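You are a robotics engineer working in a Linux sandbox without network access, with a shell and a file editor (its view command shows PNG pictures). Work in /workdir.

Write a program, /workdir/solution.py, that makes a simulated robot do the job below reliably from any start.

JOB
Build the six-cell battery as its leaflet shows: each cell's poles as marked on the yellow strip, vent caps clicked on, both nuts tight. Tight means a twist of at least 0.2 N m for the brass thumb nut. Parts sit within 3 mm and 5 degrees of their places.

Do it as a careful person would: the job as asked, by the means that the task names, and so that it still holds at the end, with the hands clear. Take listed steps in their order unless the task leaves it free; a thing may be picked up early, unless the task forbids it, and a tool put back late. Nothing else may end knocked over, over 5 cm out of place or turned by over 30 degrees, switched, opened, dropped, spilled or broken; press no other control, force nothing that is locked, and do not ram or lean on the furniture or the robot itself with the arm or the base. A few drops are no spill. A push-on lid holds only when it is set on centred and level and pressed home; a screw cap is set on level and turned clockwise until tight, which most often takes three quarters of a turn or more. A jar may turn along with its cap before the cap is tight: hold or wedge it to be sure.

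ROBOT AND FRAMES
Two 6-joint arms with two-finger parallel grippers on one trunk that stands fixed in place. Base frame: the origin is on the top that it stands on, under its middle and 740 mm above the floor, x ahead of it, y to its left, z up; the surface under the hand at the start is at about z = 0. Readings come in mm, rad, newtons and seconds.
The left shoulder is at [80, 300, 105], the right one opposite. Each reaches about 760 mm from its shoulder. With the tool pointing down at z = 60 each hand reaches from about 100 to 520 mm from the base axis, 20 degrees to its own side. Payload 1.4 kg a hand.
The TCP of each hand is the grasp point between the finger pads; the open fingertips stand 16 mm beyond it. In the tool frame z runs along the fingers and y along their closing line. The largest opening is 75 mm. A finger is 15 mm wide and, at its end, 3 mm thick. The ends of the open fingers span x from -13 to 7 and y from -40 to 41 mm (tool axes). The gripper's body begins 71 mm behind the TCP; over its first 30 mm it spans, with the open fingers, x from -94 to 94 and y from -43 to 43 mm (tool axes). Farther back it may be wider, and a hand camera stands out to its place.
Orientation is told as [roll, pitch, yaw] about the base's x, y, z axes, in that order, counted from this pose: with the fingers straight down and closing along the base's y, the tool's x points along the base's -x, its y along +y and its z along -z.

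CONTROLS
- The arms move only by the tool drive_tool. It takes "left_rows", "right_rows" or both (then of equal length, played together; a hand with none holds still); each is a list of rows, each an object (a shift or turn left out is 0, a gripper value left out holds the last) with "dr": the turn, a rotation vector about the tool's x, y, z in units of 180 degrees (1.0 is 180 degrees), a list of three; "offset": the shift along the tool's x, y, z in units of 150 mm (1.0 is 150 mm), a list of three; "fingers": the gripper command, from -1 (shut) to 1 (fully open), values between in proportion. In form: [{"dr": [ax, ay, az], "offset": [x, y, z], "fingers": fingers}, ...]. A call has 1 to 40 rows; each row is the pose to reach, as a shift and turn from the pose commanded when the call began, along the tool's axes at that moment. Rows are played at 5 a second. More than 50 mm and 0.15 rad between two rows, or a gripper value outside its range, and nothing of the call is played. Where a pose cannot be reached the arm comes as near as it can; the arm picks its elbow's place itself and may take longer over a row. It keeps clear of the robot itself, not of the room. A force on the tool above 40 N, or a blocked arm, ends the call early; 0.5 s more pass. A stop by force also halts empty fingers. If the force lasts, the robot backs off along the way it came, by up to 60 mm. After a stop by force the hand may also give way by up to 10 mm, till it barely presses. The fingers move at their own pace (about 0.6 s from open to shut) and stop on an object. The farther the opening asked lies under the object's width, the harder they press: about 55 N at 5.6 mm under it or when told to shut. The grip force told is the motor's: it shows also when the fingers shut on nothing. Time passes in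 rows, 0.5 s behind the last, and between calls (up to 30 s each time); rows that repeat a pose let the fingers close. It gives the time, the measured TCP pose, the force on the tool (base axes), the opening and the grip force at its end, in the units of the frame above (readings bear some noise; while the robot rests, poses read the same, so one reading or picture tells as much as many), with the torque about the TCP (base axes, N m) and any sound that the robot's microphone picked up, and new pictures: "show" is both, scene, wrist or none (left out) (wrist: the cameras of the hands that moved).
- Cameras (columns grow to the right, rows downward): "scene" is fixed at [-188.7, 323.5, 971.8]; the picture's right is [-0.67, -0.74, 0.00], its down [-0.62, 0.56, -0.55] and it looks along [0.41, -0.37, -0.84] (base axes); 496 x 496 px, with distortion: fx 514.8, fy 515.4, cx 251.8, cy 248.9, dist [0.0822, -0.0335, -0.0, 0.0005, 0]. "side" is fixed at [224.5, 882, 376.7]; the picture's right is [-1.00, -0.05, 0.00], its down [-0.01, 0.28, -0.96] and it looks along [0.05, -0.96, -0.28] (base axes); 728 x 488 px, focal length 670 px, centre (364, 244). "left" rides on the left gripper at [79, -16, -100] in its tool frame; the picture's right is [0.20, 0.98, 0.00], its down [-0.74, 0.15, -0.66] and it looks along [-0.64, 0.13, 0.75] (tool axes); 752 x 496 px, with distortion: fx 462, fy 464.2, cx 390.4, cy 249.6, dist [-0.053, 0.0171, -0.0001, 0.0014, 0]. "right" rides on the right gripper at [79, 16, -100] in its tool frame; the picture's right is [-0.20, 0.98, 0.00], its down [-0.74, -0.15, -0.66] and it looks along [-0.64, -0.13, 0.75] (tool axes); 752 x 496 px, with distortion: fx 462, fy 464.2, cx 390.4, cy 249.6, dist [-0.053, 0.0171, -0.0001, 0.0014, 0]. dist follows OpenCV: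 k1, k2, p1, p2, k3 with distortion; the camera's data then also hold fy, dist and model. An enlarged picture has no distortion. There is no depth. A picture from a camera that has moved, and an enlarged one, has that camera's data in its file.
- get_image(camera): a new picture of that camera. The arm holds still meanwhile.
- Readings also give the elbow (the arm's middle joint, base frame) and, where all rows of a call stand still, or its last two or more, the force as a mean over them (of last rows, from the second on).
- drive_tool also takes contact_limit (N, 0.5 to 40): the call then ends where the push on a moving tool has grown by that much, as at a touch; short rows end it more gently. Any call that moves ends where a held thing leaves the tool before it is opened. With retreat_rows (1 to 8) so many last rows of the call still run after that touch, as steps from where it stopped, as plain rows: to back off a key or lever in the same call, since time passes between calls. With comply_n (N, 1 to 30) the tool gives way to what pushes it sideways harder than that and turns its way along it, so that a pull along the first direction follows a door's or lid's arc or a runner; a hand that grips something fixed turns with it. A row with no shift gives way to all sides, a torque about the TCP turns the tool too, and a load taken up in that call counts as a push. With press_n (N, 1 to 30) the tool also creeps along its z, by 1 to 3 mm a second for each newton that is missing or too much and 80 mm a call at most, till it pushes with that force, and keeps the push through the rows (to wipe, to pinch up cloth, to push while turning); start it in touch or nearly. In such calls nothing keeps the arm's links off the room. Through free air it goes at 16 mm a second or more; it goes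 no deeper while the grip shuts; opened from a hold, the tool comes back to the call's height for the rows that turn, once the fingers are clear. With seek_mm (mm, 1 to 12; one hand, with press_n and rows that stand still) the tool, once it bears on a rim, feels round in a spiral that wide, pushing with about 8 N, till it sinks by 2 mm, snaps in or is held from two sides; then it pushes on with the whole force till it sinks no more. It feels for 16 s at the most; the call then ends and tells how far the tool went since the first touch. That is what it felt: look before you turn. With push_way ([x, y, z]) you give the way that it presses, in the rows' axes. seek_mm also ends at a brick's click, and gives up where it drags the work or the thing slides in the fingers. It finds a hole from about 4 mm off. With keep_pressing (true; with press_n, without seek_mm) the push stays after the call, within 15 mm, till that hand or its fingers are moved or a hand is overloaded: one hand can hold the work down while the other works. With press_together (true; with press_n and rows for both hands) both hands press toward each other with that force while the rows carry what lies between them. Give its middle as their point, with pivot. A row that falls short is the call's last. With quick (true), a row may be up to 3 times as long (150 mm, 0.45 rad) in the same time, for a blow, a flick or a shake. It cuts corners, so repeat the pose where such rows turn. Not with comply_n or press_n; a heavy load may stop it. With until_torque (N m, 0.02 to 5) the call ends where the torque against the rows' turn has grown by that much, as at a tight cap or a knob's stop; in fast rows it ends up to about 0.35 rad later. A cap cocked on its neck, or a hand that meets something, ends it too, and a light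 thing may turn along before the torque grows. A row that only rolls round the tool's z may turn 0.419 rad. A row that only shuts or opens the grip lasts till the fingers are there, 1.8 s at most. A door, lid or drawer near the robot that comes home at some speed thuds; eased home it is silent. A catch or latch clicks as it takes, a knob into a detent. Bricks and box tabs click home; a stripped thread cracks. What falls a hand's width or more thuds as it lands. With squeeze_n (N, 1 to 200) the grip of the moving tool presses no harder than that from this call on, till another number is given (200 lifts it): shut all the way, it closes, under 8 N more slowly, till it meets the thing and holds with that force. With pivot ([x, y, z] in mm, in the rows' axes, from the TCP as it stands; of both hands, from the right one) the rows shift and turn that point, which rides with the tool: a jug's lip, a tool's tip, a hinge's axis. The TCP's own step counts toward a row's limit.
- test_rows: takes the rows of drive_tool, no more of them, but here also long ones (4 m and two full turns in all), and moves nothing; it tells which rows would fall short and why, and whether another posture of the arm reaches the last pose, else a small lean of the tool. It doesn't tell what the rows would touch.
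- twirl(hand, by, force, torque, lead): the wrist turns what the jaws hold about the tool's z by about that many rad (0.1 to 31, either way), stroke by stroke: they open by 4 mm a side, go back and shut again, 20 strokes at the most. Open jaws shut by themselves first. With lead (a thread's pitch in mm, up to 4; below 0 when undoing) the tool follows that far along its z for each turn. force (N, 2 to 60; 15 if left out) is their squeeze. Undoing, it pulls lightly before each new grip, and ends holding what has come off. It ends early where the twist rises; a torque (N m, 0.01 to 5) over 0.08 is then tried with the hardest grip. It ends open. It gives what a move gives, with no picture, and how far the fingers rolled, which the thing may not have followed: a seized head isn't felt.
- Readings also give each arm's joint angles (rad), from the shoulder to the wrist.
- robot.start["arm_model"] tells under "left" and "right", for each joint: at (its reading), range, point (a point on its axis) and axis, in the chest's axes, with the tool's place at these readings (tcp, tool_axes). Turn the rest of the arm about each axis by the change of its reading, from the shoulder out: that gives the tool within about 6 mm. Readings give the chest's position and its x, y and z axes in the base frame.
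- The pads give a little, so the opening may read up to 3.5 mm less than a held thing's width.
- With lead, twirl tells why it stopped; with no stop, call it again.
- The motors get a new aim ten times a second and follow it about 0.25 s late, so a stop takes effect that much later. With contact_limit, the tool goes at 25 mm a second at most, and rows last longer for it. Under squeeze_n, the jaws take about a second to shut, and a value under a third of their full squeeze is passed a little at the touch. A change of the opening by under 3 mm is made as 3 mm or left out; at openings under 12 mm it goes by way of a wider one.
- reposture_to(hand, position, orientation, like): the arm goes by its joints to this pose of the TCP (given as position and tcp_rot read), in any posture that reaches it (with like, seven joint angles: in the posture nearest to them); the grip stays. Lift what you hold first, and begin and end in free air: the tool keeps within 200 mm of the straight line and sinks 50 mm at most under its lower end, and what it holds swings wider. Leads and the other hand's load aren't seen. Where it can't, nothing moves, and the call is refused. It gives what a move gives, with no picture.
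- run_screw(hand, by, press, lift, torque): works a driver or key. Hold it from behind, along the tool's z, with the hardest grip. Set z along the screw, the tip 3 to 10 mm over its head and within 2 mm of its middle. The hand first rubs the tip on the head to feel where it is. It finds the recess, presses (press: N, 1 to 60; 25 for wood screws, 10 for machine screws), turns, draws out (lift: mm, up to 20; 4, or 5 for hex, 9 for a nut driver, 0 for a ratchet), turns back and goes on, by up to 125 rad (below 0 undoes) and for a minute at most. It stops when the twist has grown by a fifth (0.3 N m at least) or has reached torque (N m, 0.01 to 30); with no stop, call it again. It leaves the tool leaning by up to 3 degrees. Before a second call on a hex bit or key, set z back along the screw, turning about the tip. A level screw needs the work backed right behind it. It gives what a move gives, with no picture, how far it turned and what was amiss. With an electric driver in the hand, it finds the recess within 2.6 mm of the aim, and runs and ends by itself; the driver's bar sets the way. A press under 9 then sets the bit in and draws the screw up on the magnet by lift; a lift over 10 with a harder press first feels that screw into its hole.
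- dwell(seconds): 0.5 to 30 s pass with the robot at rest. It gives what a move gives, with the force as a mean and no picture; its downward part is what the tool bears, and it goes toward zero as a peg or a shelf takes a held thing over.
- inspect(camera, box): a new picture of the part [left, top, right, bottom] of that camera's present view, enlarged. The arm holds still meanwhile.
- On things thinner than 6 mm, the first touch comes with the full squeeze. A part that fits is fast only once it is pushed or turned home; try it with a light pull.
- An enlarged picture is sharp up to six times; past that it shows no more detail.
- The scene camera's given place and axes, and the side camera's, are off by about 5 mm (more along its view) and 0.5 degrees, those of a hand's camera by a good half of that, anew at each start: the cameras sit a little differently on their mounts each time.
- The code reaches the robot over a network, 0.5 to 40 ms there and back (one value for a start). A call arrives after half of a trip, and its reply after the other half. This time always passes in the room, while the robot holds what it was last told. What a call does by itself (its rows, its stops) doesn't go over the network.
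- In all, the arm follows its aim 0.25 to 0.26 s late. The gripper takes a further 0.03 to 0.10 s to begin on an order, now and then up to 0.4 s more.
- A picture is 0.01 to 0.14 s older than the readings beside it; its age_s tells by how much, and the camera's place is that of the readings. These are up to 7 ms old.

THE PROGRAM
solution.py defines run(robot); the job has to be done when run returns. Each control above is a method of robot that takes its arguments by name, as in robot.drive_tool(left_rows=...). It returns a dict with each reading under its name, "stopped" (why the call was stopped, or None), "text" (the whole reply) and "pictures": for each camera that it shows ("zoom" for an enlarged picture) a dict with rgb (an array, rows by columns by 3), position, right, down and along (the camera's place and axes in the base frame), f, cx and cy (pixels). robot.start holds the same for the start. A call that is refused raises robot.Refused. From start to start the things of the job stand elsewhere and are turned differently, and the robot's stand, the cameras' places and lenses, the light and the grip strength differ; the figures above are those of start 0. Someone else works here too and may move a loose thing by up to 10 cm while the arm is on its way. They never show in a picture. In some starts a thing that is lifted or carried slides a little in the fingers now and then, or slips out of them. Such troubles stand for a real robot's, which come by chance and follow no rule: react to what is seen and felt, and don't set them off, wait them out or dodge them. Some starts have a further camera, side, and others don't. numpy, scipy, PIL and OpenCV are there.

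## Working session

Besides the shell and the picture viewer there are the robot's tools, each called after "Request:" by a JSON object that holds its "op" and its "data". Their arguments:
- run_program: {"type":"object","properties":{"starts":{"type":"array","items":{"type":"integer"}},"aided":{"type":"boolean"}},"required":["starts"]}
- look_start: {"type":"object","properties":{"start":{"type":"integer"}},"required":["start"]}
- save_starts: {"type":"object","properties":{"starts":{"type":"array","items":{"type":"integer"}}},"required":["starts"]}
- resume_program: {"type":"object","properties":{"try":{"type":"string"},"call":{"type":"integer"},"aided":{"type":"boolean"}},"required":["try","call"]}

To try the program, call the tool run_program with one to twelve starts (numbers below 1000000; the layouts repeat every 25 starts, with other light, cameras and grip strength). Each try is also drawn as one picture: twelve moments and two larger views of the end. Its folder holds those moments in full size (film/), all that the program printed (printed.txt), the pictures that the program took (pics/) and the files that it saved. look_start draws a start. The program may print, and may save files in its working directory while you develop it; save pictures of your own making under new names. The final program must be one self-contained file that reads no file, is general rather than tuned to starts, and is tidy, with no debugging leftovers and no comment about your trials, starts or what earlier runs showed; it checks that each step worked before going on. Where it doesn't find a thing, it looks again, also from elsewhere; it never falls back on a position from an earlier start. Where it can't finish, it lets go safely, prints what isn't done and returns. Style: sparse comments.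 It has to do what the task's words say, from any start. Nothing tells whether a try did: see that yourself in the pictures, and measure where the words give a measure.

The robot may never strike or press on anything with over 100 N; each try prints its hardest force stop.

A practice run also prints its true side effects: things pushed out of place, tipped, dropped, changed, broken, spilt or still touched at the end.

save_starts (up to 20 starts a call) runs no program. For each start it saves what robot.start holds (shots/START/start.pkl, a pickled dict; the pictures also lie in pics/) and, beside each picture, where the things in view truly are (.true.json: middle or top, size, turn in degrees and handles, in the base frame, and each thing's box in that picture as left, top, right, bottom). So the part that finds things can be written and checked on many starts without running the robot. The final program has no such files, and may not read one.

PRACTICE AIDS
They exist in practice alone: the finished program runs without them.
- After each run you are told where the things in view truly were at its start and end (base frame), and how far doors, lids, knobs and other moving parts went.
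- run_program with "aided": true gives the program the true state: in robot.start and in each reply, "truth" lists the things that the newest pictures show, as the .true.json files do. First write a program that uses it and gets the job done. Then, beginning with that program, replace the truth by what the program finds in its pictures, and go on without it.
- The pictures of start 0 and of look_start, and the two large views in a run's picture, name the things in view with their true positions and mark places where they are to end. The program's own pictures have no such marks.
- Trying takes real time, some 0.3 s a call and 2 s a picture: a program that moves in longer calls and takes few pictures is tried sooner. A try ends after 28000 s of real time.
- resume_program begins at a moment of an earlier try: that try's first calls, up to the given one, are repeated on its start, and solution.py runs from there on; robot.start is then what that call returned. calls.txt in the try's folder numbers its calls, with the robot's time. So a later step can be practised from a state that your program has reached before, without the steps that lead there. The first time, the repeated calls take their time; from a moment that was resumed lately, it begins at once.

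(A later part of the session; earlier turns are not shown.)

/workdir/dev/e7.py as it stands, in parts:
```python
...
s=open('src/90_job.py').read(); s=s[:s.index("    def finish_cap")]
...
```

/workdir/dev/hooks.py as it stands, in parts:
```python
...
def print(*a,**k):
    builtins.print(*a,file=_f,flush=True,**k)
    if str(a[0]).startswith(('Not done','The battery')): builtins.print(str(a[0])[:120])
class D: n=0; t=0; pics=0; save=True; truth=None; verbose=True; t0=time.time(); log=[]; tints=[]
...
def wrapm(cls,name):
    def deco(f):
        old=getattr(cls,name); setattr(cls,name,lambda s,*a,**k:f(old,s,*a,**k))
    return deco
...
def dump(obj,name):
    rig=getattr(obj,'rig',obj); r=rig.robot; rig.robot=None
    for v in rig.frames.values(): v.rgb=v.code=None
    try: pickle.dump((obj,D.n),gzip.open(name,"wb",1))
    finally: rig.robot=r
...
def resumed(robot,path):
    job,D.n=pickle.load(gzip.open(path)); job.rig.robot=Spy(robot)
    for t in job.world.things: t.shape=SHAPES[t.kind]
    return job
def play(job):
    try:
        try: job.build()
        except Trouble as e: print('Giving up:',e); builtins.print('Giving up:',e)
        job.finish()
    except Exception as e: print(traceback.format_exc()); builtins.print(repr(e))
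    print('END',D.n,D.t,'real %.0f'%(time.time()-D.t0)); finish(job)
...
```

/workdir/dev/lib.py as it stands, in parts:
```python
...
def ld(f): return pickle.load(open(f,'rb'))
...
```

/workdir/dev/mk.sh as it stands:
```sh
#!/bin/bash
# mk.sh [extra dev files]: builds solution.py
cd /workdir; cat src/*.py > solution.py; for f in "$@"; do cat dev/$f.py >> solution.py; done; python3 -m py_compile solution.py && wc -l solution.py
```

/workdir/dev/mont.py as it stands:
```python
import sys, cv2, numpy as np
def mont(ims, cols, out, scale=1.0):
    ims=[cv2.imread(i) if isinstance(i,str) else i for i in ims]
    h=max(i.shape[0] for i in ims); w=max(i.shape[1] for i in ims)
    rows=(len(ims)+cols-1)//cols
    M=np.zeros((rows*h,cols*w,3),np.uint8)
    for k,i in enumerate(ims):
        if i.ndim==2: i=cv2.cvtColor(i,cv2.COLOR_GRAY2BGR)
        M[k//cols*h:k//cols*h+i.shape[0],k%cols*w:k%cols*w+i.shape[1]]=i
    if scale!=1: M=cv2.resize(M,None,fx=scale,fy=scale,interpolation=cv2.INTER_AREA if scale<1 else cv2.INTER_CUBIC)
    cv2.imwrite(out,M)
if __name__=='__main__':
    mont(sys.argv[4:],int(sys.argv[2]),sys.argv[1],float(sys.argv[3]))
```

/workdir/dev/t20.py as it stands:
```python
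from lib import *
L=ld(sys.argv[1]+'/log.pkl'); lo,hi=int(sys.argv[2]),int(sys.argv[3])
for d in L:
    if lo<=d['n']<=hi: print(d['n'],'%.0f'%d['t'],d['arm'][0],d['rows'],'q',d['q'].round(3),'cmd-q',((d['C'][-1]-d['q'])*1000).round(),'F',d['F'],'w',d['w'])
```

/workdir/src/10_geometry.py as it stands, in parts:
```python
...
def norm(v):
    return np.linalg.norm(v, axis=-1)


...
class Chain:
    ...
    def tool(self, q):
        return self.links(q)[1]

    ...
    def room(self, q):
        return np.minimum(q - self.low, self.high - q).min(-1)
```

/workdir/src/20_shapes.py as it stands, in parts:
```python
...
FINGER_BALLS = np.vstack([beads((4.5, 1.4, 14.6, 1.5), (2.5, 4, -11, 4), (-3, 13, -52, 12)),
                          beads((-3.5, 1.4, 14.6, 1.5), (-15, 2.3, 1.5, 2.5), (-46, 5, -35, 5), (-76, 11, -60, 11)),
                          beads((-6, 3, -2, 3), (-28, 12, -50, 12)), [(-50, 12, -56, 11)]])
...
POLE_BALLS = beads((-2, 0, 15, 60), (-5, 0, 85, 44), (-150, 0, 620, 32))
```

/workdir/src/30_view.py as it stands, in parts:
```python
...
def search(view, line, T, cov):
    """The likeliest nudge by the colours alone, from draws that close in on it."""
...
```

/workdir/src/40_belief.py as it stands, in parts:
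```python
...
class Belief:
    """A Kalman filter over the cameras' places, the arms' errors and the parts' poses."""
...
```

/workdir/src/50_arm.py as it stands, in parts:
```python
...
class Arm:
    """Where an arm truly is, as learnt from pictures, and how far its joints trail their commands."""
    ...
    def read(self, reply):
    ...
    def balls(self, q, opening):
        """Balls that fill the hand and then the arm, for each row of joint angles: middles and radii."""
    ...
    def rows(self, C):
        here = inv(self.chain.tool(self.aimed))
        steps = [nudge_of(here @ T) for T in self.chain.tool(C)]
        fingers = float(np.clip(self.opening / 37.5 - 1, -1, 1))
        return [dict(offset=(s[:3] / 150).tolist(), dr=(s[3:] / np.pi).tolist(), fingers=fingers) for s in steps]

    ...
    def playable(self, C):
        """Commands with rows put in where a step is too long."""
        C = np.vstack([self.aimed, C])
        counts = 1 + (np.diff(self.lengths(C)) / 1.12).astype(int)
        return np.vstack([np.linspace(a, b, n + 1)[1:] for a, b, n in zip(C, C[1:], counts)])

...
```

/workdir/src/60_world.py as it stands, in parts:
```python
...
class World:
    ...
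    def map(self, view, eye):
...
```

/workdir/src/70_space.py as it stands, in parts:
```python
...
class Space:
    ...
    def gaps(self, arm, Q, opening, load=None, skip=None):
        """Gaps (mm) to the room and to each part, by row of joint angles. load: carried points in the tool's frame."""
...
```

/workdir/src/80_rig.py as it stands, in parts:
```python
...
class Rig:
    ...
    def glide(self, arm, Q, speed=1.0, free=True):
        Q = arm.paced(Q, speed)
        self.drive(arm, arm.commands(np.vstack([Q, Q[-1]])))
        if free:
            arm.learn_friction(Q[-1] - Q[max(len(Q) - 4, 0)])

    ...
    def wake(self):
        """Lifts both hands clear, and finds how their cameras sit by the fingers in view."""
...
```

Request:
{"op": "resume_program", "data": {"try": "023_start0", "call": 590}}

```text
start 0: the program ran to its end; ended at 879 s after 15 calls; force stops 0; side effects: nb cover is still touched; picture: runs/024_start0/film.png
truly, at the start (base frame, mm): blue cell carrier middle [319.0, -90.0, 72.0], turned 93.0 degrees; wet cell middle [367.0, 122.0, 53.0], turned -175.0 degrees; wet cell middle [129.0, 196.0, 53.0], turned 57.0 degrees; wet cell middle [242.0, 135.0, 53.0], turned -40.0 degrees; wet cell middle [269.0, 217.0, 53.0], turned 35.0 degrees; wet cell middle [416.0, 308.0, 53.0], turned -20.0 degrees; wet cell middle [482.0, 232.0, 53.0], turned 43.0 degrees; cell link middle [535.0, -393.0, 12.0], turned -148.0 degrees; cell link middle [227.0, -106.0, 12.0], turned -152.0 degrees; cell link middle [445.0, -243.0, 12.0], turned -75.0 degrees; cell link middle [163.0, -200.0, 12.0], turned -176.0 degrees; cell link middle [272.0, -395.0, 12.0], turned 106.0 degrees; clear cover middle [484.0, -23.0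, 20.0], turned -89.0 degrees; vent cap middle [103.0, -143.0, 8.0], turned -5.0 degrees; vent cap middle [246.0, -461.0, 8.0], turned 118.0 degrees; vent cap middle [565.0, -313.0, 8.0], turned 145.0 degrees
truly, at the end (base frame, mm): blue cell carrier middle [319.0, -90.0, 72.0], turned 93.0 degrees; wet cell middle [320.0, -111.0, 61.0], turned 93.0 degrees; wet cell middle [322.0, -153.0, 61.0], turned -87.0 degrees; wet cell middle [318.0, -69.0, 61.0], turned -87.0 degrees; wet cell middle [316.0, -27.0, 61.0], turned 93.0 degrees; wet cell middle [314.0, 14.0, 61.0], turned -87.0 degrees; wet cell middle [324.0, -195.0, 61.0], turned 93.0 degrees; cell link middle [297.0, -7.0, 113.0], turned -87.0 degrees; cell link middle [334.0, -48.0, 113.0], turned -88.0 degrees; cell link middle [301.0, -91.0, 113.0], turned 92.0 degrees; cell link middle [339.0, -131.0, 113.0], turned -87.0 degrees; cell link middle [306.0, -174.0, 113.0], turned -87.0 degrees; clear cover middle [319.0, -87.0, 168.0], turned -87.0 degrees; vent cap middle [314.0, 14.0, 106.0], turned 22.0 degrees; vent cap middle [322.0, -153.0, 106.0], turned -150.0 degrees; vent cap middle [324.0, -195.0, 106.0], turned 153.0 degrees
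SystemError()
```

```bash
cd /workdir; grep -v "^   look" runs/024_start0/log.txt | cut -c1-330 | head -40; cd dev; python3 t20.py ../runs/023_start0 0 575 | awk '{print}' | sed -n '1~14p' | cut -c1-140
```

```text
ADVANCE 590 t=0 cpu=1 ['the cover'] scales [-2.3  3.2  9.6  6.1  0.5  7.5  1.6]
  choose 590-590 0.1s cost 1.4 right cover at [498. -28.] -> ['the cover']
DRIVE 591 10 [0.36 0.79 0.85 1.31 0.57 1.16] [0.37 0.8  0.76 1.39 0.55 1.16] ["right joints allow a turn about the tool's z of: [0.524, -0.873]"] ['stopped', 'text', 'time_s', "right joints allow a turn about the tool's z of", 'chest position', 'chest axes', 'pictures']
DRIVE 593 10 [0.48 0.85 0.93 1.13 0.51 1.03] [0.47 0.84 0.87 1.19 0.52 1.05] ["right joints allow a turn about the tool's z of: [3.142, -0.873]"] ['stopped', 'text', 'time_s', "right joints allow a turn about the tool's z of", 'chest position', 'chest axes', 'pictures']
DRIVE 595 2 [0.46 0.84 0.96 1.12 0.52 1.04] [0.46 0.84 0.89 1.17 0.52 1.05] ["right joints allow a turn about the tool's z of: [3.142, -0.873]"] ['stopped', 'text', 'time_s', "right joints allow a turn about the tool's z of", 'chest position', 'chest axes', 'pictures']
DRIVE 596 2 [0.46 0.85 0.95 1.14 0.55 1.06] [0.46 0.84 0.89 1.18 0.53 1.05] ["right joints allow a turn about the tool's z of: [3.142, -0.873]"] ['stopped', 'text', 'time_s', "right joints allow a turn about the tool's z of", 'chest position', 'chest axes', 'pictures']
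   settle 594 2 [ 0.4 -5.7 -9.1 -0.3  1.1 -0.5] -> [-0.3 -0.7 -4.2 -0.6  0.4 -0.1] True
DRIVE 597 5 [0.47 0.85 1.05 1.03 0.51 1.05] [0.46 0.83 0.98 1.09 0.53 1.05] ["right joints allow a turn about the tool's z of: [3.142, -0.873]"] ['stopped', 'text', 'time_s', "right joints allow a turn about the tool's z of", 'chest position', 'chest axes', 'pictures']
DRIVE 598 2 [0.47 0.83 1.07 1.01 0.51 1.03] [0.47 0.83 0.99 1.08 0.52 1.04] ["right joints allow a turn about the tool's z of: [3.142, -0.873]"] ['stopped', 'text', 'time_s', "right joints allow a turn about the tool's z of", 'chest position', 'chest axes', 'pictures']
DRIVE 599 2 [0.47 0.83 1.07 1.01 0.52 1.06] [0.47 0.83 1.01 1.07 0.52 1.05] ["right joints allow a turn about the tool's z of: [3.142, -0.873]"] ['stopped', 'text', 'time_s', "right joints allow a turn about the tool's z of", 'chest position', 'chest axes', 'pictures']
   settle 597 2 [-0.  -1.  -5.6 -0.2  0.5 -0.3] -> [ 0.4 -0.1  0.9  0.3  0.6 -0.1] True
DRIVE 600 3 [0.47 0.83 1.07 1.01 0.52 1.06] [0.47 0.83 1.01 1.06 0.52 1.05] ["right joints allow a turn about the tool's z of: [3.142, -0.873]"] ['stopped', 'text', 'time_s', "right joints allow a turn about the tool's z of", 'chest position', 'chest axes', 'pictures']
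  hold 600-600 0.0s w 15.6 q [0.47 0.83 1.01 1.06 0.52 1.05]
DRIVE 601 8 [0.46 0.9  0.64 1.36 0.51 1.06] [0.46 0.95 0.51 1.46 0.52 1.05] ["right joints allow a turn about the tool's z of: [0.175, -0.873]"] ['stopped', 'text', 'time_s', "right joints allow a turn about the tool's z of", 'chest position', 'chest axes', 'pictures']
  take 590-602 1.3s w 15.6 in hand [15.6   0.31 33.63] [-0.5  -0.   -0.86]
DRIVE 603 13 [ 0.45 -0.23  1.66  1.44  0.56  1.1 ] [ 0.45 -0.19  1.6   1.48  0.53  1.09] ["right joints allow a turn about the tool's z of: [3.491, -0.873]"] ['stopped', 'text', 'time_s', "right joints allow a turn about the tool's z of", 'chest position', 'chest axes', 'pictures']
DRIVE 605 10 [0.53 0.08 1.54 1.26 0.51 1.02] [0.52 0.11 1.48 1.32 0.52 1.03] ["right joints allow a turn about the tool's z of: [3.316, -1.047]"] ['stopped', 'text', 'time_s', "right joints allow a turn about the tool's z of", 'chest position', 'chest axes', 'pictures']
Traceback (most recent call last):
  File "solution.py", line 2248, in play
    try: job.build()
         ~~~~~~~~~^^
  File "solution.py", line 2119, in build
    self.insist(lambda: self.advance([place for place in places if not place.part]), 9)
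    ~~~~~~~~~~~^^^^^^^^^^^^^^^^^^^^^^^^^^^^^^^^^^^^^^^^^^^^^^^^^^^^^^^^^^^^^^^^^^^^^^^^
  File "solution.py", line 2104, in insist
    return step()
  File "solution.py", line 2119, in <lambda>
    self.insist(lambda: self.advance([place for place in places if not place.part]), 9)
                        ~~~~~~~~~~~~^^^^^^^^^^^^^^^^^^^^^^^^^^^^^^^^^^^^^^^^^^^^^^^
  File "solution.py", line 2183, in <lambda>
    old=getattr(cls,name); setattr(cls,name,lambda s,*a,**k:f(old,s,*a,**k))
                                                            ~^^^^^^^^^^^^^^
  File "solution.py", line 2241, in _
    dump(s,'job%04d.pkl'%D.n); print('ADVANCE',D.n,'t=%.0f'%D.t,'cpu=%.0f'%time.process_time(),[p.name for p in places],'scales',np.array([1000*v.value[0] for v in s.world.scales.values()]).round(1)); return old(s,places)
                                                                                                                                                                                                                ~~~^^^^^^^^^^
  File "solution.py", line 2081, in advance
    self.put(arm, targets)
    ~~~~~~~~^^^^^^^^^^^^^^
  File "solution.py", line 1871, in put
    rig.travel(arm, line(rises)[-1], then=line(np.linspace(rises[-1], place.entry + 8, 8)), speed=0.6)
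1 3 l 10 q [-0.01 -0.1   1.46  1.3  -0.    0.01] cmd-q [ -2. -10.   6.  -9.  13.   5.] F [2.2 0.8 2. ] w 74.9
34 60 r 21 q [ 0.02 -0.91  2.1   1.3  -0.02 -0.02] cmd-q [-23.  -8.  14. -14.  11.   9.] F [0.6 1.  1.4] w 40.1
54 90 l 8 q [-0.97  0.37  1.53  0.96  0.41  1.06] cmd-q [  4.  -2.  15. -32.  -3.  -9.] F [-0.8 -2.5  3.2] w 31.7
75 121 l 2 q [-0.93  0.58  1.08  1.05 -0.32 -0.42] cmd-q [ -1. -47.   5. -22.  -1.   8.] F [ 3.9 -4.2 -1.2] w 51.6
94 150 r 2 q [ 0.9   1.03  0.62  0.47 -0.08 -0.1 ] cmd-q [-4. 18.  7. -7. 15. -7.] F [0.8 1.4 1.3] w 73.9
115 186 r 12 q [ 0.48 -0.74  2.4   0.95  0.98  0.89] cmd-q [  3.  -6.   1. -40.  10. -11.] F [ 1.1 -1.5 -0.6] w 51.6
136 222 r 16 q [0.33 0.05 1.71 1.33 0.31 1.26] cmd-q [  2. -22.   8. -13.  15.  -3.] F [ 2.1 -0.4 -1.1] w 51.6
156 249 l 4 q [ 0.04  0.28  1.67  0.98 -0.12 -0.27] cmd-q [ -1.  17.   9. -12.  -9.  -8.] F [-1.6 -0.1  3.9] w 51.6
178 281 l 2 q [-0.69 -0.17  2.12  0.96 -0.02  0.1 ] cmd-q [ -0. -18.   7.   6.  11.   0.] F [ 1.8 -1.2 -0.8] w 73.7
196 304 l 2 q [-0.94  0.72  0.84  1.4  -0.17 -0.48] cmd-q [-2.  7. 12.  3.  8. -2.] F [ 0.8  0.  -1.3] w 51.6
215 346 l 24 q [-1.   -0.09  1.63  1.46 -0.27 -1.88] cmd-q [ -9.   3. -29. -25.  16. -14.] F [-0.6  2.2 -5. ] w 31.7
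246 397 r 2 q [1.37 0.07 1.9  0.97 0.16 0.33] cmd-q [ 5.  7.  6. 10. 15. -4.] F [ 0.6 -0.5 -0.4] w 73.7
265 422 r 2 q [0.47 0.11 1.83 1.13 0.29 1.12] cmd-q [-0. -7. -3. -1.  1.  4.] F [-0.5  0.7 -0.7] w 66.7
285 452 r 2 q [ 0.36 -0.06  1.87  1.05 -0.04 -0.23] cmd-q [  0.  15.  -3.  -0.   3. -16.] F [-1.3 -0.5 -0.2] w 14.6
304 476 r 4 q [ 1.5  -0.41  2.53  1.03 -0.42 -1.5 ] cmd-q [ 11.  15.  42. -49. -14. -20.] F [ 0.1 -0.4  1.4] w 37.7
321 497 r 2 q [ 0.91  0.3   1.49  1.01 -0.22 -0.58] cmd-q [  1.   3.  36. -28.  13.   8.] F [-1.1 -2.2 -1.9] w 14.6
337 513 r 6 q [ 0.91  0.38  1.09  1.36 -0.24 -0.68] cmd-q [ -1.  -2.  43. -30.  -2.   3.] F [-2.9 -3.1 -3.1] w 29.5
356 544 r 2 q [ 0.55 -0.11  1.94  0.94 -0.2  -0.49] cmd-q [ -6. -19.  35. -38.   5.  15.] F [ 0.6  0.7 -0.1] w 14.6
375 567 r 4 q [-0.33  0.7   1.28  0.85  0.15  0.3 ] cmd-q [  2.  28.  40. -43.  -7.  -5.] F [ 0.2 -0.3  1.5] w 37.7
393 589 r 2 q [ 0.81  0.32  1.47  1.17 -0.19 -0.79] cmd-q [ -3.   0.  37. -33.  -1.  -1.] F [-1.6 -1.5 -0.5] w 14.6
413 618 r 2 q [ 0.61  0.1   1.7   1.12 -0.12 -0.55] cmd-q [ -2. -28.  41. -38.   4.   9.] F [ 1.1  1.7 -0.2] w 14.6
431 642 r 2 q [-0.9  -0.53  2.63  0.89 -0.4  -1.15] cmd-q [ -8.  18.  40. -60.   8.  15.] F [-1.2  0.9  0.5] w 37.7
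449 666 r 5 q [ 0.77  0.11  1.63  1.1  -0.25 -0.68] cmd-q [ -4.   5.  20. -21.   1.   2.] F [-3.  -1.5 -2.2] w 25.4
470 699 r 5 q [ 0.38 -0.02  1.83  1.24  0.38  1.21] cmd-q [  5. -24.  56. -54.  -6.  -9.] F [ 2.4 -0.3  1.8] w 13.0
488 721 r 2 q [-0.24  0.78  1.14  0.99  0.3   0.73] cmd-q [ -3.  -4.  23. -35.  11. -10.] F [-0.8  0.8 -0.8] w 36.0
510 753 r 2 q [ 0.16  0.48  1.53  1.12 -0.28 -1.48] cmd-q [ -6.   5.  45. -52.  13.   7.] F [-0.5 -0.3  0.4] w 36.0
528 779 r 4 q [0.64 0.09 1.72 1.15 0.33 0.94] cmd-q [  2. -27.  58. -54.  -6.  -1.] F [2.4 0.5 1.1] w 13.0
546 803 r 7 q [ 0.87 -0.34  2.29  0.76 -0.12 -0.38] cmd-q [ -4. -12.  15. -26.   2.  -5.] F [-0.7  0.8 -2.2] w 13.2
566 829 r 18 q [ 1.09 -0.77  2.42  1.3  -0.23 -1.  ] cmd-q [ 27. -10.  50. -24. -20. -37.] F [1.2 0.8 1.4] w 36.0
```

```bash
cd /workdir/dev; python3 t20.py ../runs/023_start0 295 306 | cut -c1-140; python3 t20.py ../runs/023_start1 336 380 | cut -c1-140; sed -n 295,306p ../runs/023_start0/calls.txt; grep -n "ADVANCE 3[2-4]" ../runs/023_start1/log.txt | cut -c1-80
```

```text
295 462 r 2 q [ 0.36 -0.02  1.87  1.06 -0.04 -0.24] cmd-q [ 1.  0. -2. -0.  1.  2.] F [-0.8  0.4 -0.6] w 25.7
296 464 r 5 q [ 0.36 -0.01  1.75  1.17 -0.04 -0.23] cmd-q [ -2.  10. -15.  10.  -1.   3.] F [-2.1 -0.6 -2.2] w 25.7
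298 465 r 5 q [ 0.36  0.01  1.6   1.3  -0.04 -0.23] cmd-q [ -1.  11. -16.  12.  -3.   4.] F [-3.4 -0.6 -2.8] w 25.7
300 472 r 17 q [ 1.82 -0.4   2.31  1.41 -0.41 -1.86] cmd-q [-1.  6.  8.  1. -8. -8.] F [ 0.3 -0.5  0.4] w 37.7
302 475 r 9 q [ 1.49 -0.43  2.51  1.07 -0.42 -1.5 ] cmd-q [ -2.   0.   8.  -3. -15.   7.] F [-0.8 -0.2  0.8] w 37.7
304 476 r 4 q [ 1.5  -0.41  2.53  1.03 -0.42 -1.5 ] cmd-q [ 11.  15.  42. -49. -14. -20.] F [ 0.1 -0.4  1.4] w 37.7
305 477 r 2 q [ 1.5  -0.36  2.53  1.04 -0.43 -1.59] cmd-q [ 11.  20.  22. -30.  -4. -29.] F [ 0.2 -1.  -0.8] w 37.7
306 478 r 2 q [ 1.5  -0.35  2.53  1.05 -0.43 -1.62] cmd-q [ 14.  14.  13. -32.   0. -22.] F [ 0.2 -1.9 -0.5] w 37.7
336 517 r 1 q [ 0.11 -0.24  2.08  0.82 -0.05 -0.04] cmd-q [ 0. -2. -0. -4.  1.  3.] F [ 0.5 -0.7  1. ] w 14.6
337 518 r 2 q [ 0.11 -0.24  2.08  0.82 -0.04 -0.04] cmd-q [-1. -2. -0. -4.  0.  2.] F [ 1.4 -0.2  0.6] w 30.6
338 520 r 5 q [ 0.11 -0.24  1.97  0.92 -0.05 -0.04] cmd-q [ -3.  10. -21.  11.   2.   4.] F [-1.1 -1.2 -2.8] w 30.6
340 521 r 5 q [ 0.11 -0.22  1.82  1.04 -0.04 -0.04] cmd-q [  0.   9. -16.  13.  -0.   2.] F [-1.7 -0.5 -2.6] w 30.6
341 527 r 20 q [-0.95 -0.7   2.44  1.23 -0.12 -0.6 ] cmd-q [-10.   6.   3.   4.  10.   9.] F [0.  0.1 0.3] w 38.5
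343 529 r 6 q [-0.94 -0.72  2.59  1.07 -0.1  -0.6 ] cmd-q [ -3.  -3.  33. -34.  16.  15.] F [-0.6 -1.1  1.7] w 38.5
345 530 r 2 q [-0.94 -0.72  2.59  1.07 -0.1  -0.6 ] cmd-q [ 11.  21.  35. -34.   8. -17.] F [ 0.  -1.7  1.4] w 38.5
346 531 r 2 q [-0.94 -0.72  2.59  1.07 -0.1  -0.6 ] cmd-q [ 12.  23.  39. -35.   4. -18.] F [-0.6 -0.7  1.3] w 38.5
347 532 r 2 q [-0.94 -0.72  2.59  1.07 -0.1  -0.6 ] cmd-q [  9.  27.  41. -37.   4. -19.] F [-0.8 -2.7  1.3] w 38.5
348 533 r 4 q [-0.94 -0.72  2.59  1.07 -0.1  -0.6 ] cmd-q [  -9.   30.  100. -109.   16.   -9.] F [ 0.2 -1.5  1.1] w 38.5
349 534 r 2 q [-0.94 -0.72  2.59  1.07 -0.1  -0.6 ] cmd-q [  -5.   39.  103. -114.    9.  -12.] F [-0.6 -1.  -0.1] w 38.5
350 535 r 2 q [-0.94 -0.72  2.59  1.07 -0.1  -0.6 ] cmd-q [  -2.   42.  106. -117.    5.   -7.] F [-1.7 -1.   0.7] w 38.5
351 536 r 2 q [-0.94 -0.72  2.59  1.07 -0.1  -0.6 ] cmd-q [  -1.   45.  108. -120.    4.   -2.] F [-1.3  0.   1.7] w 38.5
352 537 r 2 q [-0.94 -0.72  2.59  1.07 -0.1  -0.6 ] cmd-q [  -0.   48.  111. -123.    3.   21.] F [-0.1 -0.7  0.6] w 38.5
353 538 r 2 q [-0.93 -0.72  2.59  1.07 -0.1  -0.6 ] cmd-q [  -3.   50.  115. -127.    5.   28.] F [-0.5 -0.9  1.4] w 38.5
354 539 r 2 q [-0.94 -0.72  2.59  1.07 -0.1  -0.6 ] cmd-q [  -0.   53.  117. -129.    3.   21.] F [-1.6 -1.2  1.1] w 38.5
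355 540 l 1 q [ 0.01 -0.89  2.11  1.29  0.    0.01] cmd-q [ -4. -10.  -1.  -2.   2.   2.] F [ 0.5 -1.9 -0.6] w 47.7
356 541 l 2 q [-0.01 -0.89  2.11  1.29  0.01  0.02] cmd-q [ 14. -11.   1.  -4.  -7.  -9.] F [ 0.   1.4 -0.5] w 59.7
357 541 r 1 q [-0.94 -0.76  2.5   1.13 -0.1  -0.6 ] cmd-q [  8.  37.  94. -74.  -4.   3.] F [-0.1  0.6 -0.1] w 38.5
358 543 r 2 q [-0.94 -0.76  2.5   1.15 -0.1  -0.6 ] cmd-q [  5.  37.  94. -93.  -4.   3.] F [-0.1 -1.1 -0.9] w 50.4
359 545 r 8 q [-0.94 -0.68  2.08  1.47 -0.1  -0.6 ] cmd-q [  5.  -2. 113. -73.  -4.   4.] F [-0.2  0.8 -2.8] w 50.4
361 550 r 18 q [-0.27  0.77  0.81  1.19 -0.72 -1.18] cmd-q [   4.   11.  176. -143.    7.   -6.] F [-4.6  1.  -1.7] w 38.5
363 553 r 11 q [-0.44  0.84  0.87  0.94 -0.67 -0.99] cmd-q [   5.   45.  150. -130.   20.    9.] F [-0.1  0.6  0.5] w 38.5
365 554 r 2 q [-0.43  0.84  0.94  0.9  -0.67 -0.98] cmd-q [  13.   22.  144. -133.   11.    4.] F [ 2.4 -0.9  1.3] w 38.5
366 555 r 2 q [-0.43  0.86  0.91  0.96 -0.66 -0.99] cmd-q [ 11.  59. 100. -95.  20. -15.] F [-5.3  1.4 -1.7] w 38.5
367 556 r 2 q [-0.43  0.86  0.92  0.91 -0.64 -0.99] cmd-q [   8.   30.  124. -119.   21.   -4.] F [ 2.5 -1.4  1.4] w 38.5
368 557 r 2 q [-0.44  0.86  0.93  0.9  -0.64 -0.98] cmd-q [   7.   22.  117. -112.   23.    6.] F [-1.4  0.6 -0.8] w 38.5
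369 558 r 2 q [-0.44  0.86  0.92  0.91 -0.63 -0.98] cmd-q [   6.   12.  135. -128.   19.    4.] F [ 3.5 -0.6  0.3] w 38.5
370 560 r 6 q [-0.43  0.86  0.98  0.85 -0.67 -0.99] cmd-q [  14.   40.  113. -114.   -5.  -13.] F [ 3.2 -0.9  0.9] w 38.5
371 560 r 2 q [-0.43  0.86  1.03  0.81 -0.65 -0.97] cmd-q [  10.   25.  102. -116.   26.    9.] F [ 0.4 -0.5 -0.2] w 38.5
372 561 r 2 q [-0.43  0.86  1.03  0.8  -0.64 -0.95] cmd-q [   9.   19.  107. -116.   22.    7.] F [ 2.8 -1.5  0.2] w 38.5
373 562 r 2 q [-0.43  0.86  1.02  0.81 -0.64 -0.95] cmd-q [   7.   13.  113. -126.   23.   12.] F [ 0.5 -0.1  0.1] w 38.5
374 563 r 2 q [-0.43  0.86  1.03  0.79 -0.64 -0.95] cmd-q [   8.   17.  101. -104.   14.    2.] F [ 4.9 -2.4  0.4] w 38.5
375 564 r 2 q [-0.43  0.86  1.03  0.78 -0.63 -0.94] cmd-q [   5.   11.  118. -116.   29.    9.] F [ 5.4 -1.5  0.2] w 38.5
376 565 r 2 q [-0.44  0.86  1.02  0.79 -0.63 -0.95] cmd-q [   6.   10.  117. -115.   16.  -14.] F [ 6.3 -1.4 -0.4] w 38.5
377 566 l 1 q [-0.03 -0.89  2.11  1.29  0.02  0.03] cmd-q [ 15. -10.  -2.  -2.  -9.  -9.] F [ 0.9  1.5 -0.7] w 59.7
378 567 l 2 q [-0.02 -0.89  2.11  1.29  0.01  0.02] cmd-q [ 11. -10.  -1.  -2.  -4.  -5.] F [-0.1  1.5 -0.2] w 71.8
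379 568 r 1 q [-0.44  0.86  0.96  0.82 -0.63 -0.95] cmd-q [  5.  12. 107. -89.  11.  -2.] F [ 0.9 -0.8 -1.3] w 38.5
380 569 r 2 q [-0.44  0.86  0.96  0.84 -0.63 -0.95] cmd-q [   5.   13.  108. -107.   10.   -2.] F [-1.7  0.  -0.6] w 50.4
295 462.1 s drive_tool
296 463.6 s drive_tool
297 463.7 s get_image
298 465.4 s drive_tool
299 465.5 s get_image
300 472.4 s drive_tool
301 472.4 s get_image
302 475.3 s drive_tool
303 475.3 s get_image
304 476.5 s drive_tool
305 477.4 s drive_tool
306 478.4 s drive_tool
252:ADVANCE 340 t=521 cpu=57 ['vent cap 1', 'vent cap 4'] scales [-2.3  3.5  7.4
```

```bash
cd /workdir; cat > dev/r_res.py <<'E'
@wrapm(Rig,'drive')
def _(old,s,arm,C,**k):
    r=s.robot.r.test_rows(**{arm.name+'_rows':arm.rows(arm.playable(C))[:40]})
    print('TEST',r['text'][:600],[k for k in r])
    try: return old(s,arm,C,**k)
    finally:
        print('DRIVE',D.n,len(C),arm.aimed,arm.q,[l for l in D.last['text'].split('\n') if not l.startswith(('left_','right_','chest','time'))], [k for k in D.last if not k.startswith(('left_','right_'))])
        if D.n>=349: raise SystemError
def run(robot):
    play(resumed(robot,'/workdir/runs/023_start1/job0340.pkl'))
E
dev/mk.sh hooks r_res
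```

```text
2286 solution.py
```

Request:
{"op": "resume_program", "data": {"try": "023_start1", "call": 340}}

```text
start 1: the program ran to its end; ended at 535 s after 16 calls; force stops 0; side effects: none; picture: runs/025_start1/film.png
truly, at the start (base frame, mm): blue cell carrier middle [345.0, -173.0, 72.0], turned -90.0 degrees; wet cell middle [222.0, -9.0, 53.0], turned -160.0 degrees; wet cell middle [150.0, -108.0, 53.0], turned -32.0 degrees; wet cell middle [329.0, 51.0, 53.0], turned 160.0 degrees; wet cell middle [366.0, 236.0, 53.0], turned -53.0 degrees; wet cell middle [537.0, 120.0, 53.0], turned 100.0 degrees; wet cell middle [454.0, 46.0, 53.0], turned -135.0 degrees; cell link middle [242.0, -274.0, 12.0], turned -96.0 degrees; cell link middle [224.0, -369.0, 12.0], turned -140.0 degrees; cell link middle [194.0, -489.0, 12.0], turned 94.0 degrees; cell link middle [118.0, -536.0, 12.0], turned 76.0 degrees; cell link middle [286.0, -442.0, 12.0], turned -57.0 degrees; clear cover middle [465.0, -186.0, 20.0], turned -104.0 degrees; vent cap middle [192.0, -546.0, 8.0], turned -26.0 degrees; vent cap middle [393.0, -521.0, 8.0], turned -9.0 degrees; vent cap middle [501.0, -519.0, 8.0], turned 84.0 degrees
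truly, at the end (base frame, mm): blue cell carrier middle [345.0, -173.0, 72.0], turned -90.0 degrees; wet cell middle [345.0, -152.0, 61.0], turned -90.0 degrees; wet cell middle [345.0, -235.0, 61.0], turned -90.0 degrees; wet cell middle [345.0, -68.0, 61.0], turned -90.0 degrees; wet cell middle [345.0, -193.0, 61.0], turned 90.0 degrees; wet cell middle [345.0, -109.0, 61.0], turned 90.0 degrees; wet cell middle [345.0, -277.0, 61.0], turned 90.0 degrees; cell link middle [242.0, -274.0, 12.0], turned -96.0 degrees; cell link middle [224.0, -369.0, 12.0], turned -140.0 degrees; cell link middle [194.0, -489.0, 12.0], turned 94.0 degrees; cell link middle [118.0, -536.0, 12.0], turned 76.0 degrees; cell link middle [286.0, -442.0, 12.0], turned -57.0 degrees; clear cover middle [465.0, -186.0, 20.0], turned -104.0 degrees; vent cap middle [345.0, -277.0, 106.0], turned 65.0 degrees; vent cap middle [345.0, -235.0, 106.0], turned -15.0 degrees; vent cap middle [345.0, -152.0, 106.0], turned 114.0 degrees
SystemError()
```

```bash
cd /workdir; grep -v "^   look" runs/025_start1/log.txt | cut -c1-700 | head -24
```

```text
ADVANCE 340 t=0 cpu=1 ['vent cap 1', 'vent cap 4'] scales [-2.3  3.5  7.4  5.2 -0.   5.9  0.7]
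  choose 340-340 0.9s cost 3.2 right cap at [ 129. -388.] -> ['vent cap 1', 'vent cap 4']
TEST every row is in reach ['stopped', 'text', 'every row is in reach', 'pictures']
DRIVE 341 20 [-0.96 -0.69  2.44  1.23 -0.11 -0.59] [-0.95 -0.69  2.44  1.23 -0.11 -0.6 ] ["right joints allow a turn about the tool's z of: [0.175, -0.349]"] ['stopped', 'text', 'time_s', "right joints allow a turn about the tool's z of", 'chest position', 'chest axes', 'pictures']
  route 342-342 0.4s margin 10
TEST right hand would fall short: row 4, 5, 6 (row 4: the arm would meet the robot's body; short by 3.0 mm and 0.0 rad; no clear posture reaches the last pose from here; it does with the tool turned by [0.0, 0.262, -0.052] rad about the base axes) ['stopped', 'text', 'right hand would fall short', 'pictures']
DRIVE 343 6 [-0.94 -0.73  2.62  1.04 -0.09 -0.58] [-0.95 -0.72  2.59  1.07 -0.1  -0.6 ] ["right hand out of reach, approached as far as the arm can: row 5 (row 5: the arm would meet the robot's body; short by 4.0 mm and 0.0 rad)", "right joints allow a turn about the tool's z of: [0.0, -0.175]"] ['stopped', 'text', 'time_s', 'right hand out of reach, approached as far as the arm can', "right joints allow a turn about the tool's z of", 'chest position', 'chest axes', 'pictures']
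TEST right hand would fall short: row 1, 2 (row 1: the arm would meet the robot's body; short by 3.0 mm and 0.035 rad; no clear posture reaches the last pose from here; it does with the tool turned by [0.0, 0.262, -0.052] rad about the base axes) ['stopped', 'text', 'right hand would fall short', 'pictures']
DRIVE 345 2 [-0.93 -0.71  2.62  1.04 -0.09 -0.61] [-0.94 -0.72  2.59  1.07 -0.1  -0.59] ["right hand out of reach, approached as far as the arm can: row 1 (row 1: the arm would meet the robot's body; short by 3.0 mm and 0.035 rad)", "right joints allow a turn about the tool's z of: [0.0, -0.175]"] ['stopped', 'text', 'time_s', 'right hand out of reach, approached as far as the arm can', "right joints allow a turn about the tool's z of", 'chest position', 'chest axes', 'pictures']
TEST every row is in reach ['stopped', 'text', 'every row is in reach', 'pictures']
DRIVE 346 2 [-0.93 -0.7   2.63  1.03 -0.09 -0.61] [-0.94 -0.72  2.59  1.07 -0.1  -0.59] ["right joints allow a turn about the tool's z of: [0.0, -0.175]"] ['stopped', 'text', 'time_s', "right joints allow a turn about the tool's z of", 'chest position', 'chest axes', 'pictures']
TEST every row is in reach ['stopped', 'text', 'every row is in reach', 'pictures']
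DRIVE 347 2 [-0.93 -0.7   2.63  1.03 -0.1  -0.61] [-0.94 -0.72  2.59  1.07 -0.1  -0.6 ] ["right joints allow a turn about the tool's z of: [0.0, -0.175]"] ['stopped', 'text', 'time_s', "right joints allow a turn about the tool's z of", 'chest position', 'chest axes', 'pictures']
   settle 344 3 [-0.2  2.6 -6.   0.7  0.3  0.2] -> [-0.8  1.1 -5.   0.7  0.3 -0.3] True
TEST right hand would fall short: row 1, 2, 3, 4 (row 1: the arm would meet the robot's body; short by 6.0 mm and 0.017 rad; no clear posture reaches the last pose from here; it does with the tool turned by [0.0, 0.262, -0.052] rad about the base axes) ['stopped', 'text', 'right hand would fall short', 'pictures']
DRIVE 348 4 [-0.95 -0.69  2.69  0.96 -0.08 -0.61] [-0.94 -0.72  2.59  1.07 -0.1  -0.6 ] ["right hand out of reach, approached as far as the arm can: row 1 (row 1: the arm would meet the robot's body; short by 7.0 mm and 0.017 rad)", "right joints allow a turn about the tool's z of: [0.0, -0.175]"] ['stopped', 'text', 'time_s', 'right hand out of reach, approached as far as the arm can', "right joints allow a turn about the tool's z of", 'chest position', 'chest axes', 'pictures']
TEST every row is in reach ['stopped', 'text', 'every row is in reach', 'pictures']
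DRIVE 349 2 [-0.94 -0.69  2.7   0.96 -0.09 -0.6 ] [-0.94 -0.72  2.59  1.07 -0.1  -0.6 ] ["right joints allow a turn about the tool's z of: [0.0, -0.175]"] ['stopped', 'text', 'time_s', "right joints allow a turn about the tool's z of", 'chest position', 'chest axes', 'pictures']
Traceback (most recent call last):
  File "solution.py", line 2248, in play
    try: job.build()
         ~~~~~~~~~^^
  File "solution.py", line 2119, in build
    self.insist(lambda: self.advance([place for place in places if not place.part]), 9)
```

```bash
cd /workdir; cat > dev/r_self.py <<'E'
import re
def run(robot):
    rig=Rig(robot); rig.wake(); arm=rig.arms[1]; rng=np.random.default_rng(5); out=[]
    print(arm.chain.low,arm.chain.high,rig.arms[0].chain.low,rig.arms[0].chain.high)
    for slew in (0,-0.9,-1.7,0.9,1.5,2.0):
        q0=np.r_[slew,-0.45,1.85,1.2,0,0]
        rig.glide(arm,[q0]); n=0
        while n<170:
            if slew>1 and n%2:
                q=rng.uniform((slew-.2,-0.7,1.2,0,-1.3,-2),(min(slew+.7,2.5),0.6,2.6,1.55,1.3,2))
            else:
                q=rng.uniform((slew-.4,-1.1,2.1,0.3,-1.2,-2),(slew+.4,0.1,2.95,1.55,1.2,2))
            T=arm.chain.tool(q)
            if arm.chain.room(q)<.02 or not -10<T[2,3]<200 or T[2,2]>-.4: continue
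            g=rig.space.gaps(arm,q,40.)[0]
            if min(g[0],g[4],g[5])>5: continue
            mid=np.r_[q[0],q0[1:4],q[4:]]
            Q=np.vstack([np.linspace(arm.aimed,mid,9)[1:],np.linspace(mid,q,33)[1:]]); n+=1
            try: r=robot.test_rows(right_rows=arm.rows(Q))
            except robot.Refused as e: print('ref',e); continue
            out.append((Q,r['text']))
    pickle.dump((out,robot.start['arm_model'],robot.start['chest position'],[a.aimed for a in rig.arms]),open('self.pkl','wb'))
    # resync test
    rig.glide(arm,[np.r_[0,-0.45,1.85,1.2,0,0]]); rig.glide(arm,[np.r_[0,0.1,1.5,1.2,0,0]])
    for k in range(3):
        r=robot.dwell(seconds=.5); arm.read(r); print('before',arm.aimed.round(3)*1000,arm.q.round(3)*1000,r['time_s'])
        r=robot.reposture_to(hand='right',position=r['right_position'],orientation=r['right_tcp_rot'],like=r['right_joint angles']); arm.aimed=arm.q.copy(); arm.read(r)
        print('after',arm.q.round(3)*1000,r['time_s'],r['stopped'],[l for l in r['text'].split('\n') if not l.startswith(('left_','right_','chest','time'))])
        for s in (1,-1):
            rig.glide(arm,[arm.q+s*0.2*np.ones(6)],free=False); print('   lead',((arm.aimed-arm.q)*1000).round())
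E
dev/mk.sh hooks r_self
```

```text
2306 solution.py
```

Request:
{"op": "run_program", "data": {"starts": [1]}}

```text
start 1: the program ran to its end; ended at 98 s after 1050 calls; force stops 0; side effects: none; picture: runs/026_start1/film.png
truly, at the start (base frame, mm): blue cell carrier middle [345.0, -173.0, 72.0], turned -90.0 degrees; wet cell middle [222.0, -9.0, 53.0], turned -160.0 degrees; wet cell middle [150.0, -108.0, 53.0], turned -32.0 degrees; wet cell middle [329.0, 51.0, 53.0], turned 160.0 degrees; wet cell middle [366.0, 236.0, 53.0], turned -53.0 degrees; wet cell middle [537.0, 120.0, 53.0], turned 100.0 degrees; wet cell middle [454.0, 46.0, 53.0], turned -135.0 degrees; cell link middle [242.0, -274.0, 12.0], turned -96.0 degrees; cell link middle [224.0, -369.0, 12.0], turned -140.0 degrees; cell link middle [194.0, -489.0, 12.0], turned 94.0 degrees; cell link middle [118.0, -536.0, 12.0], turned 76.0 degrees; cell link middle [286.0, -442.0, 12.0], turned -57.0 degrees; clear cover middle [465.0, -186.0, 20.0], turned -104.0 degrees; vent cap middle [192.0, -546.0, 8.0], turned -26.0 degrees; vent cap middle [393.0, -521.0, 8.0], turned -9.0 degrees; vent cap middle [501.0, -519.0, 8.0], turned 84.0 degrees
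truly, at the end (base frame, mm): blue cell carrier middle [345.0, -173.0, 72.0], turned -90.0 degrees; wet cell middle [222.0, -9.0, 53.0], turned -160.0 degrees; wet cell middle [150.0, -108.0, 53.0], turned -32.0 degrees; wet cell middle [329.0, 51.0, 53.0], turned 160.0 degrees; wet cell middle [366.0, 236.0, 53.0], turned -53.0 degrees; wet cell middle [537.0, 120.0, 53.0], turned 100.0 degrees; wet cell middle [454.0, 46.0, 53.0], turned -135.0 degrees; cell link middle [242.0, -274.0, 12.0], turned -96.0 degrees; cell link middle [224.0, -369.0, 12.0], turned -140.0 degrees; cell link middle [194.0, -489.0, 12.0], turned 94.0 degrees; cell link middle [286.0, -442.0, 12.0], turned -57.0 degrees; clear cover middle [465.0, -186.0, 20.0], turned -104.0 degrees; vent cap middle [192.0, -546.0, 8.0], turned -26.0 degrees; vent cap middle [393.0, -521.0, 8.0], turned -9.0 degrees; vent cap middle [501.0, -519.0, 8.0], turned 84.0 degrees; vent cap middle [530.0, -592.0, 8.0], turned -131.0 degrees
```

```bash
cd /workdir; cut -c1-300 runs/026_start1/log.txt | head -30
```

```text
[-2.58 -1.54  0.03 -1.54 -1.54 -2.06] [3.02 2.06 3.05 1.54 1.54 2.06] [-3.02 -1.54  0.03 -1.54 -1.54 -2.06] [2.58 2.06 3.05 1.54 1.54 2.06]
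before [  -6.  116. 1482. 1189.  -11.   -8.] [  -1.  100. 1507. 1189.   -5.    0.] 77.2
after [   0.  100. 1507. 1189.   -3.    1.] 77.9 None []
   lead [ 4. 14. 10. 10. 11. 13.]
   lead [ -6. -18. -17. -11.  -9. -13.]
before [  -2.   92. 1487. 1181.  -14.   -9.] [   4.  110. 1502. 1193.   -5.    5.] 84.4
after [   6.  110. 1503. 1193.   -5.    5.] 85.2 None []
   lead [ 4. 20.  7. 12. 14. 15.]
   lead [ -9. -21. -11. -11. -10.  -7.]
before [   3.   96. 1485. 1183.  -19.   -7.] [  12.  115. 1498. 1192.  -10.   -2.] 91.7
after [  13.  116. 1499. 1192.  -10.   -1.] 92.4 None []
   lead [ 6. 18.  7. 14. 10. 11.]
   lead [ -8. -18. -15.  -5.  -7. -12.]
```

```bash
cd /workdir/dev; export OMP_NUM_THREADS=1; cat > t21.py <<'E'
from lib import *
import re,collections
out,model,chest,aimed=ld('../runs/026_start1/self.pkl')
start=ld('../shots/1/start.pkl'); B=Belief(); arm=Arm(B,start,'right')
why=collections.Counter(); S=[]; OK=[]
for Q,t in out:
    m=re.search(r'\(row (\d+): ([^;]*);',t)
    why[m and m.group(2)]+=1
    if m and 'body' in m.group(2) or m and 'meet' in m.group(2):
        k=int(m.group(1))-1
        if k>8: S.append((Q[k-1]+Q[k])/2); OK+=list(Q[8:k-1:3])
    elif not m: OK+=list(Q[9::3])
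print(why); S=np.array(S); OK=np.array(OK); print(len(S),len(OK))
def parts(Q):
    P,r=arm.balls(Q,40.); hand=len(r)-14
    own=np.concatenate([P[:, -6:], np.tile(arm.chain.base * (1, 1, 0.3), (len(P), 1, 1))], 1)
    g=norm(P[:, :hand, None] - own[:, None]) - r[:hand, None] - np.r_[r[-6:], 45]
    pole=norm(P[:,:,None]-POLE_BALLS[:,:3])-r[:,None]-POLE_BALLS[:,3]
    return P,r,g,pole
P,r,g,pole=parts(S); a=g.min((1,2)); b=pole.min((1,2))
isown=a<b
print('own',isown.sum(),np.percentile(a[isown],[0,5,25,50,75,95,100])); print('pole',np.percentile(b[~isown],[0,5,25,50,75,95,100]))
print(collections.Counter([tuple(map(int,np.unravel_index(x.argmin(),x.shape))) for x in g[isown]]).most_common(20))
print(collections.Counter([tuple(map(int,np.unravel_index(x.argmin(),x.shape))) for x in pole[~isown]]).most_common(12))
print(len(r)-14, 2*len(FINGER_BALLS))
P,r,g,pole=parts(OK); print('ok',np.percentile(g.min((1,2)),[0,1,5,25]),np.percentile(pole.min((1,2)),[0,1,5,25]))
pickle.dump((S,OK),open('self.pkl','wb'))
E
python3 t21.py
```

```text
Counter({"the arm would meet the robot's body": 945, None: 75})
942 7275
own 764 [-13.    -7.31  -3.41   0.08   3.84  21.44  42.  ]
pole [-38.13 -28.14 -22.82 -18.53 -13.54  -5.36  14.23]
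[((85, 0), 209), ((85, 1), 161), ((85, 2), 44), ((72, 0), 44), ((67, 0), 38), ((41, 0), 36), ((64, 0), 29), ((9, 0), 25), ((75, 0), 21), ((68, 0), 14), ((77, 0), 14), ((40, 0), 13), ((39, 0), 10), ((56, 0), 10), ((30, 0), 10), ((62, 0), 9), ((71, 0), 9), ((38, 0), 8), ((85, 6), 8), ((8, 0), 7)]
[((86, 6), 32), ((86, 5), 23), ((24, 5), 11), ((86, 3), 9), ((86, 7), 8), ((85, 4), 6), ((86, 4), 6), ((67, 5), 4), ((24, 4), 4), ((56, 5), 3), ((85, 3), 3), ((12, 4), 3)]
86 64
ok [-3.83  2.99 11.84 43.51] [-34.26 -14.3   -4.41  46.11]
```

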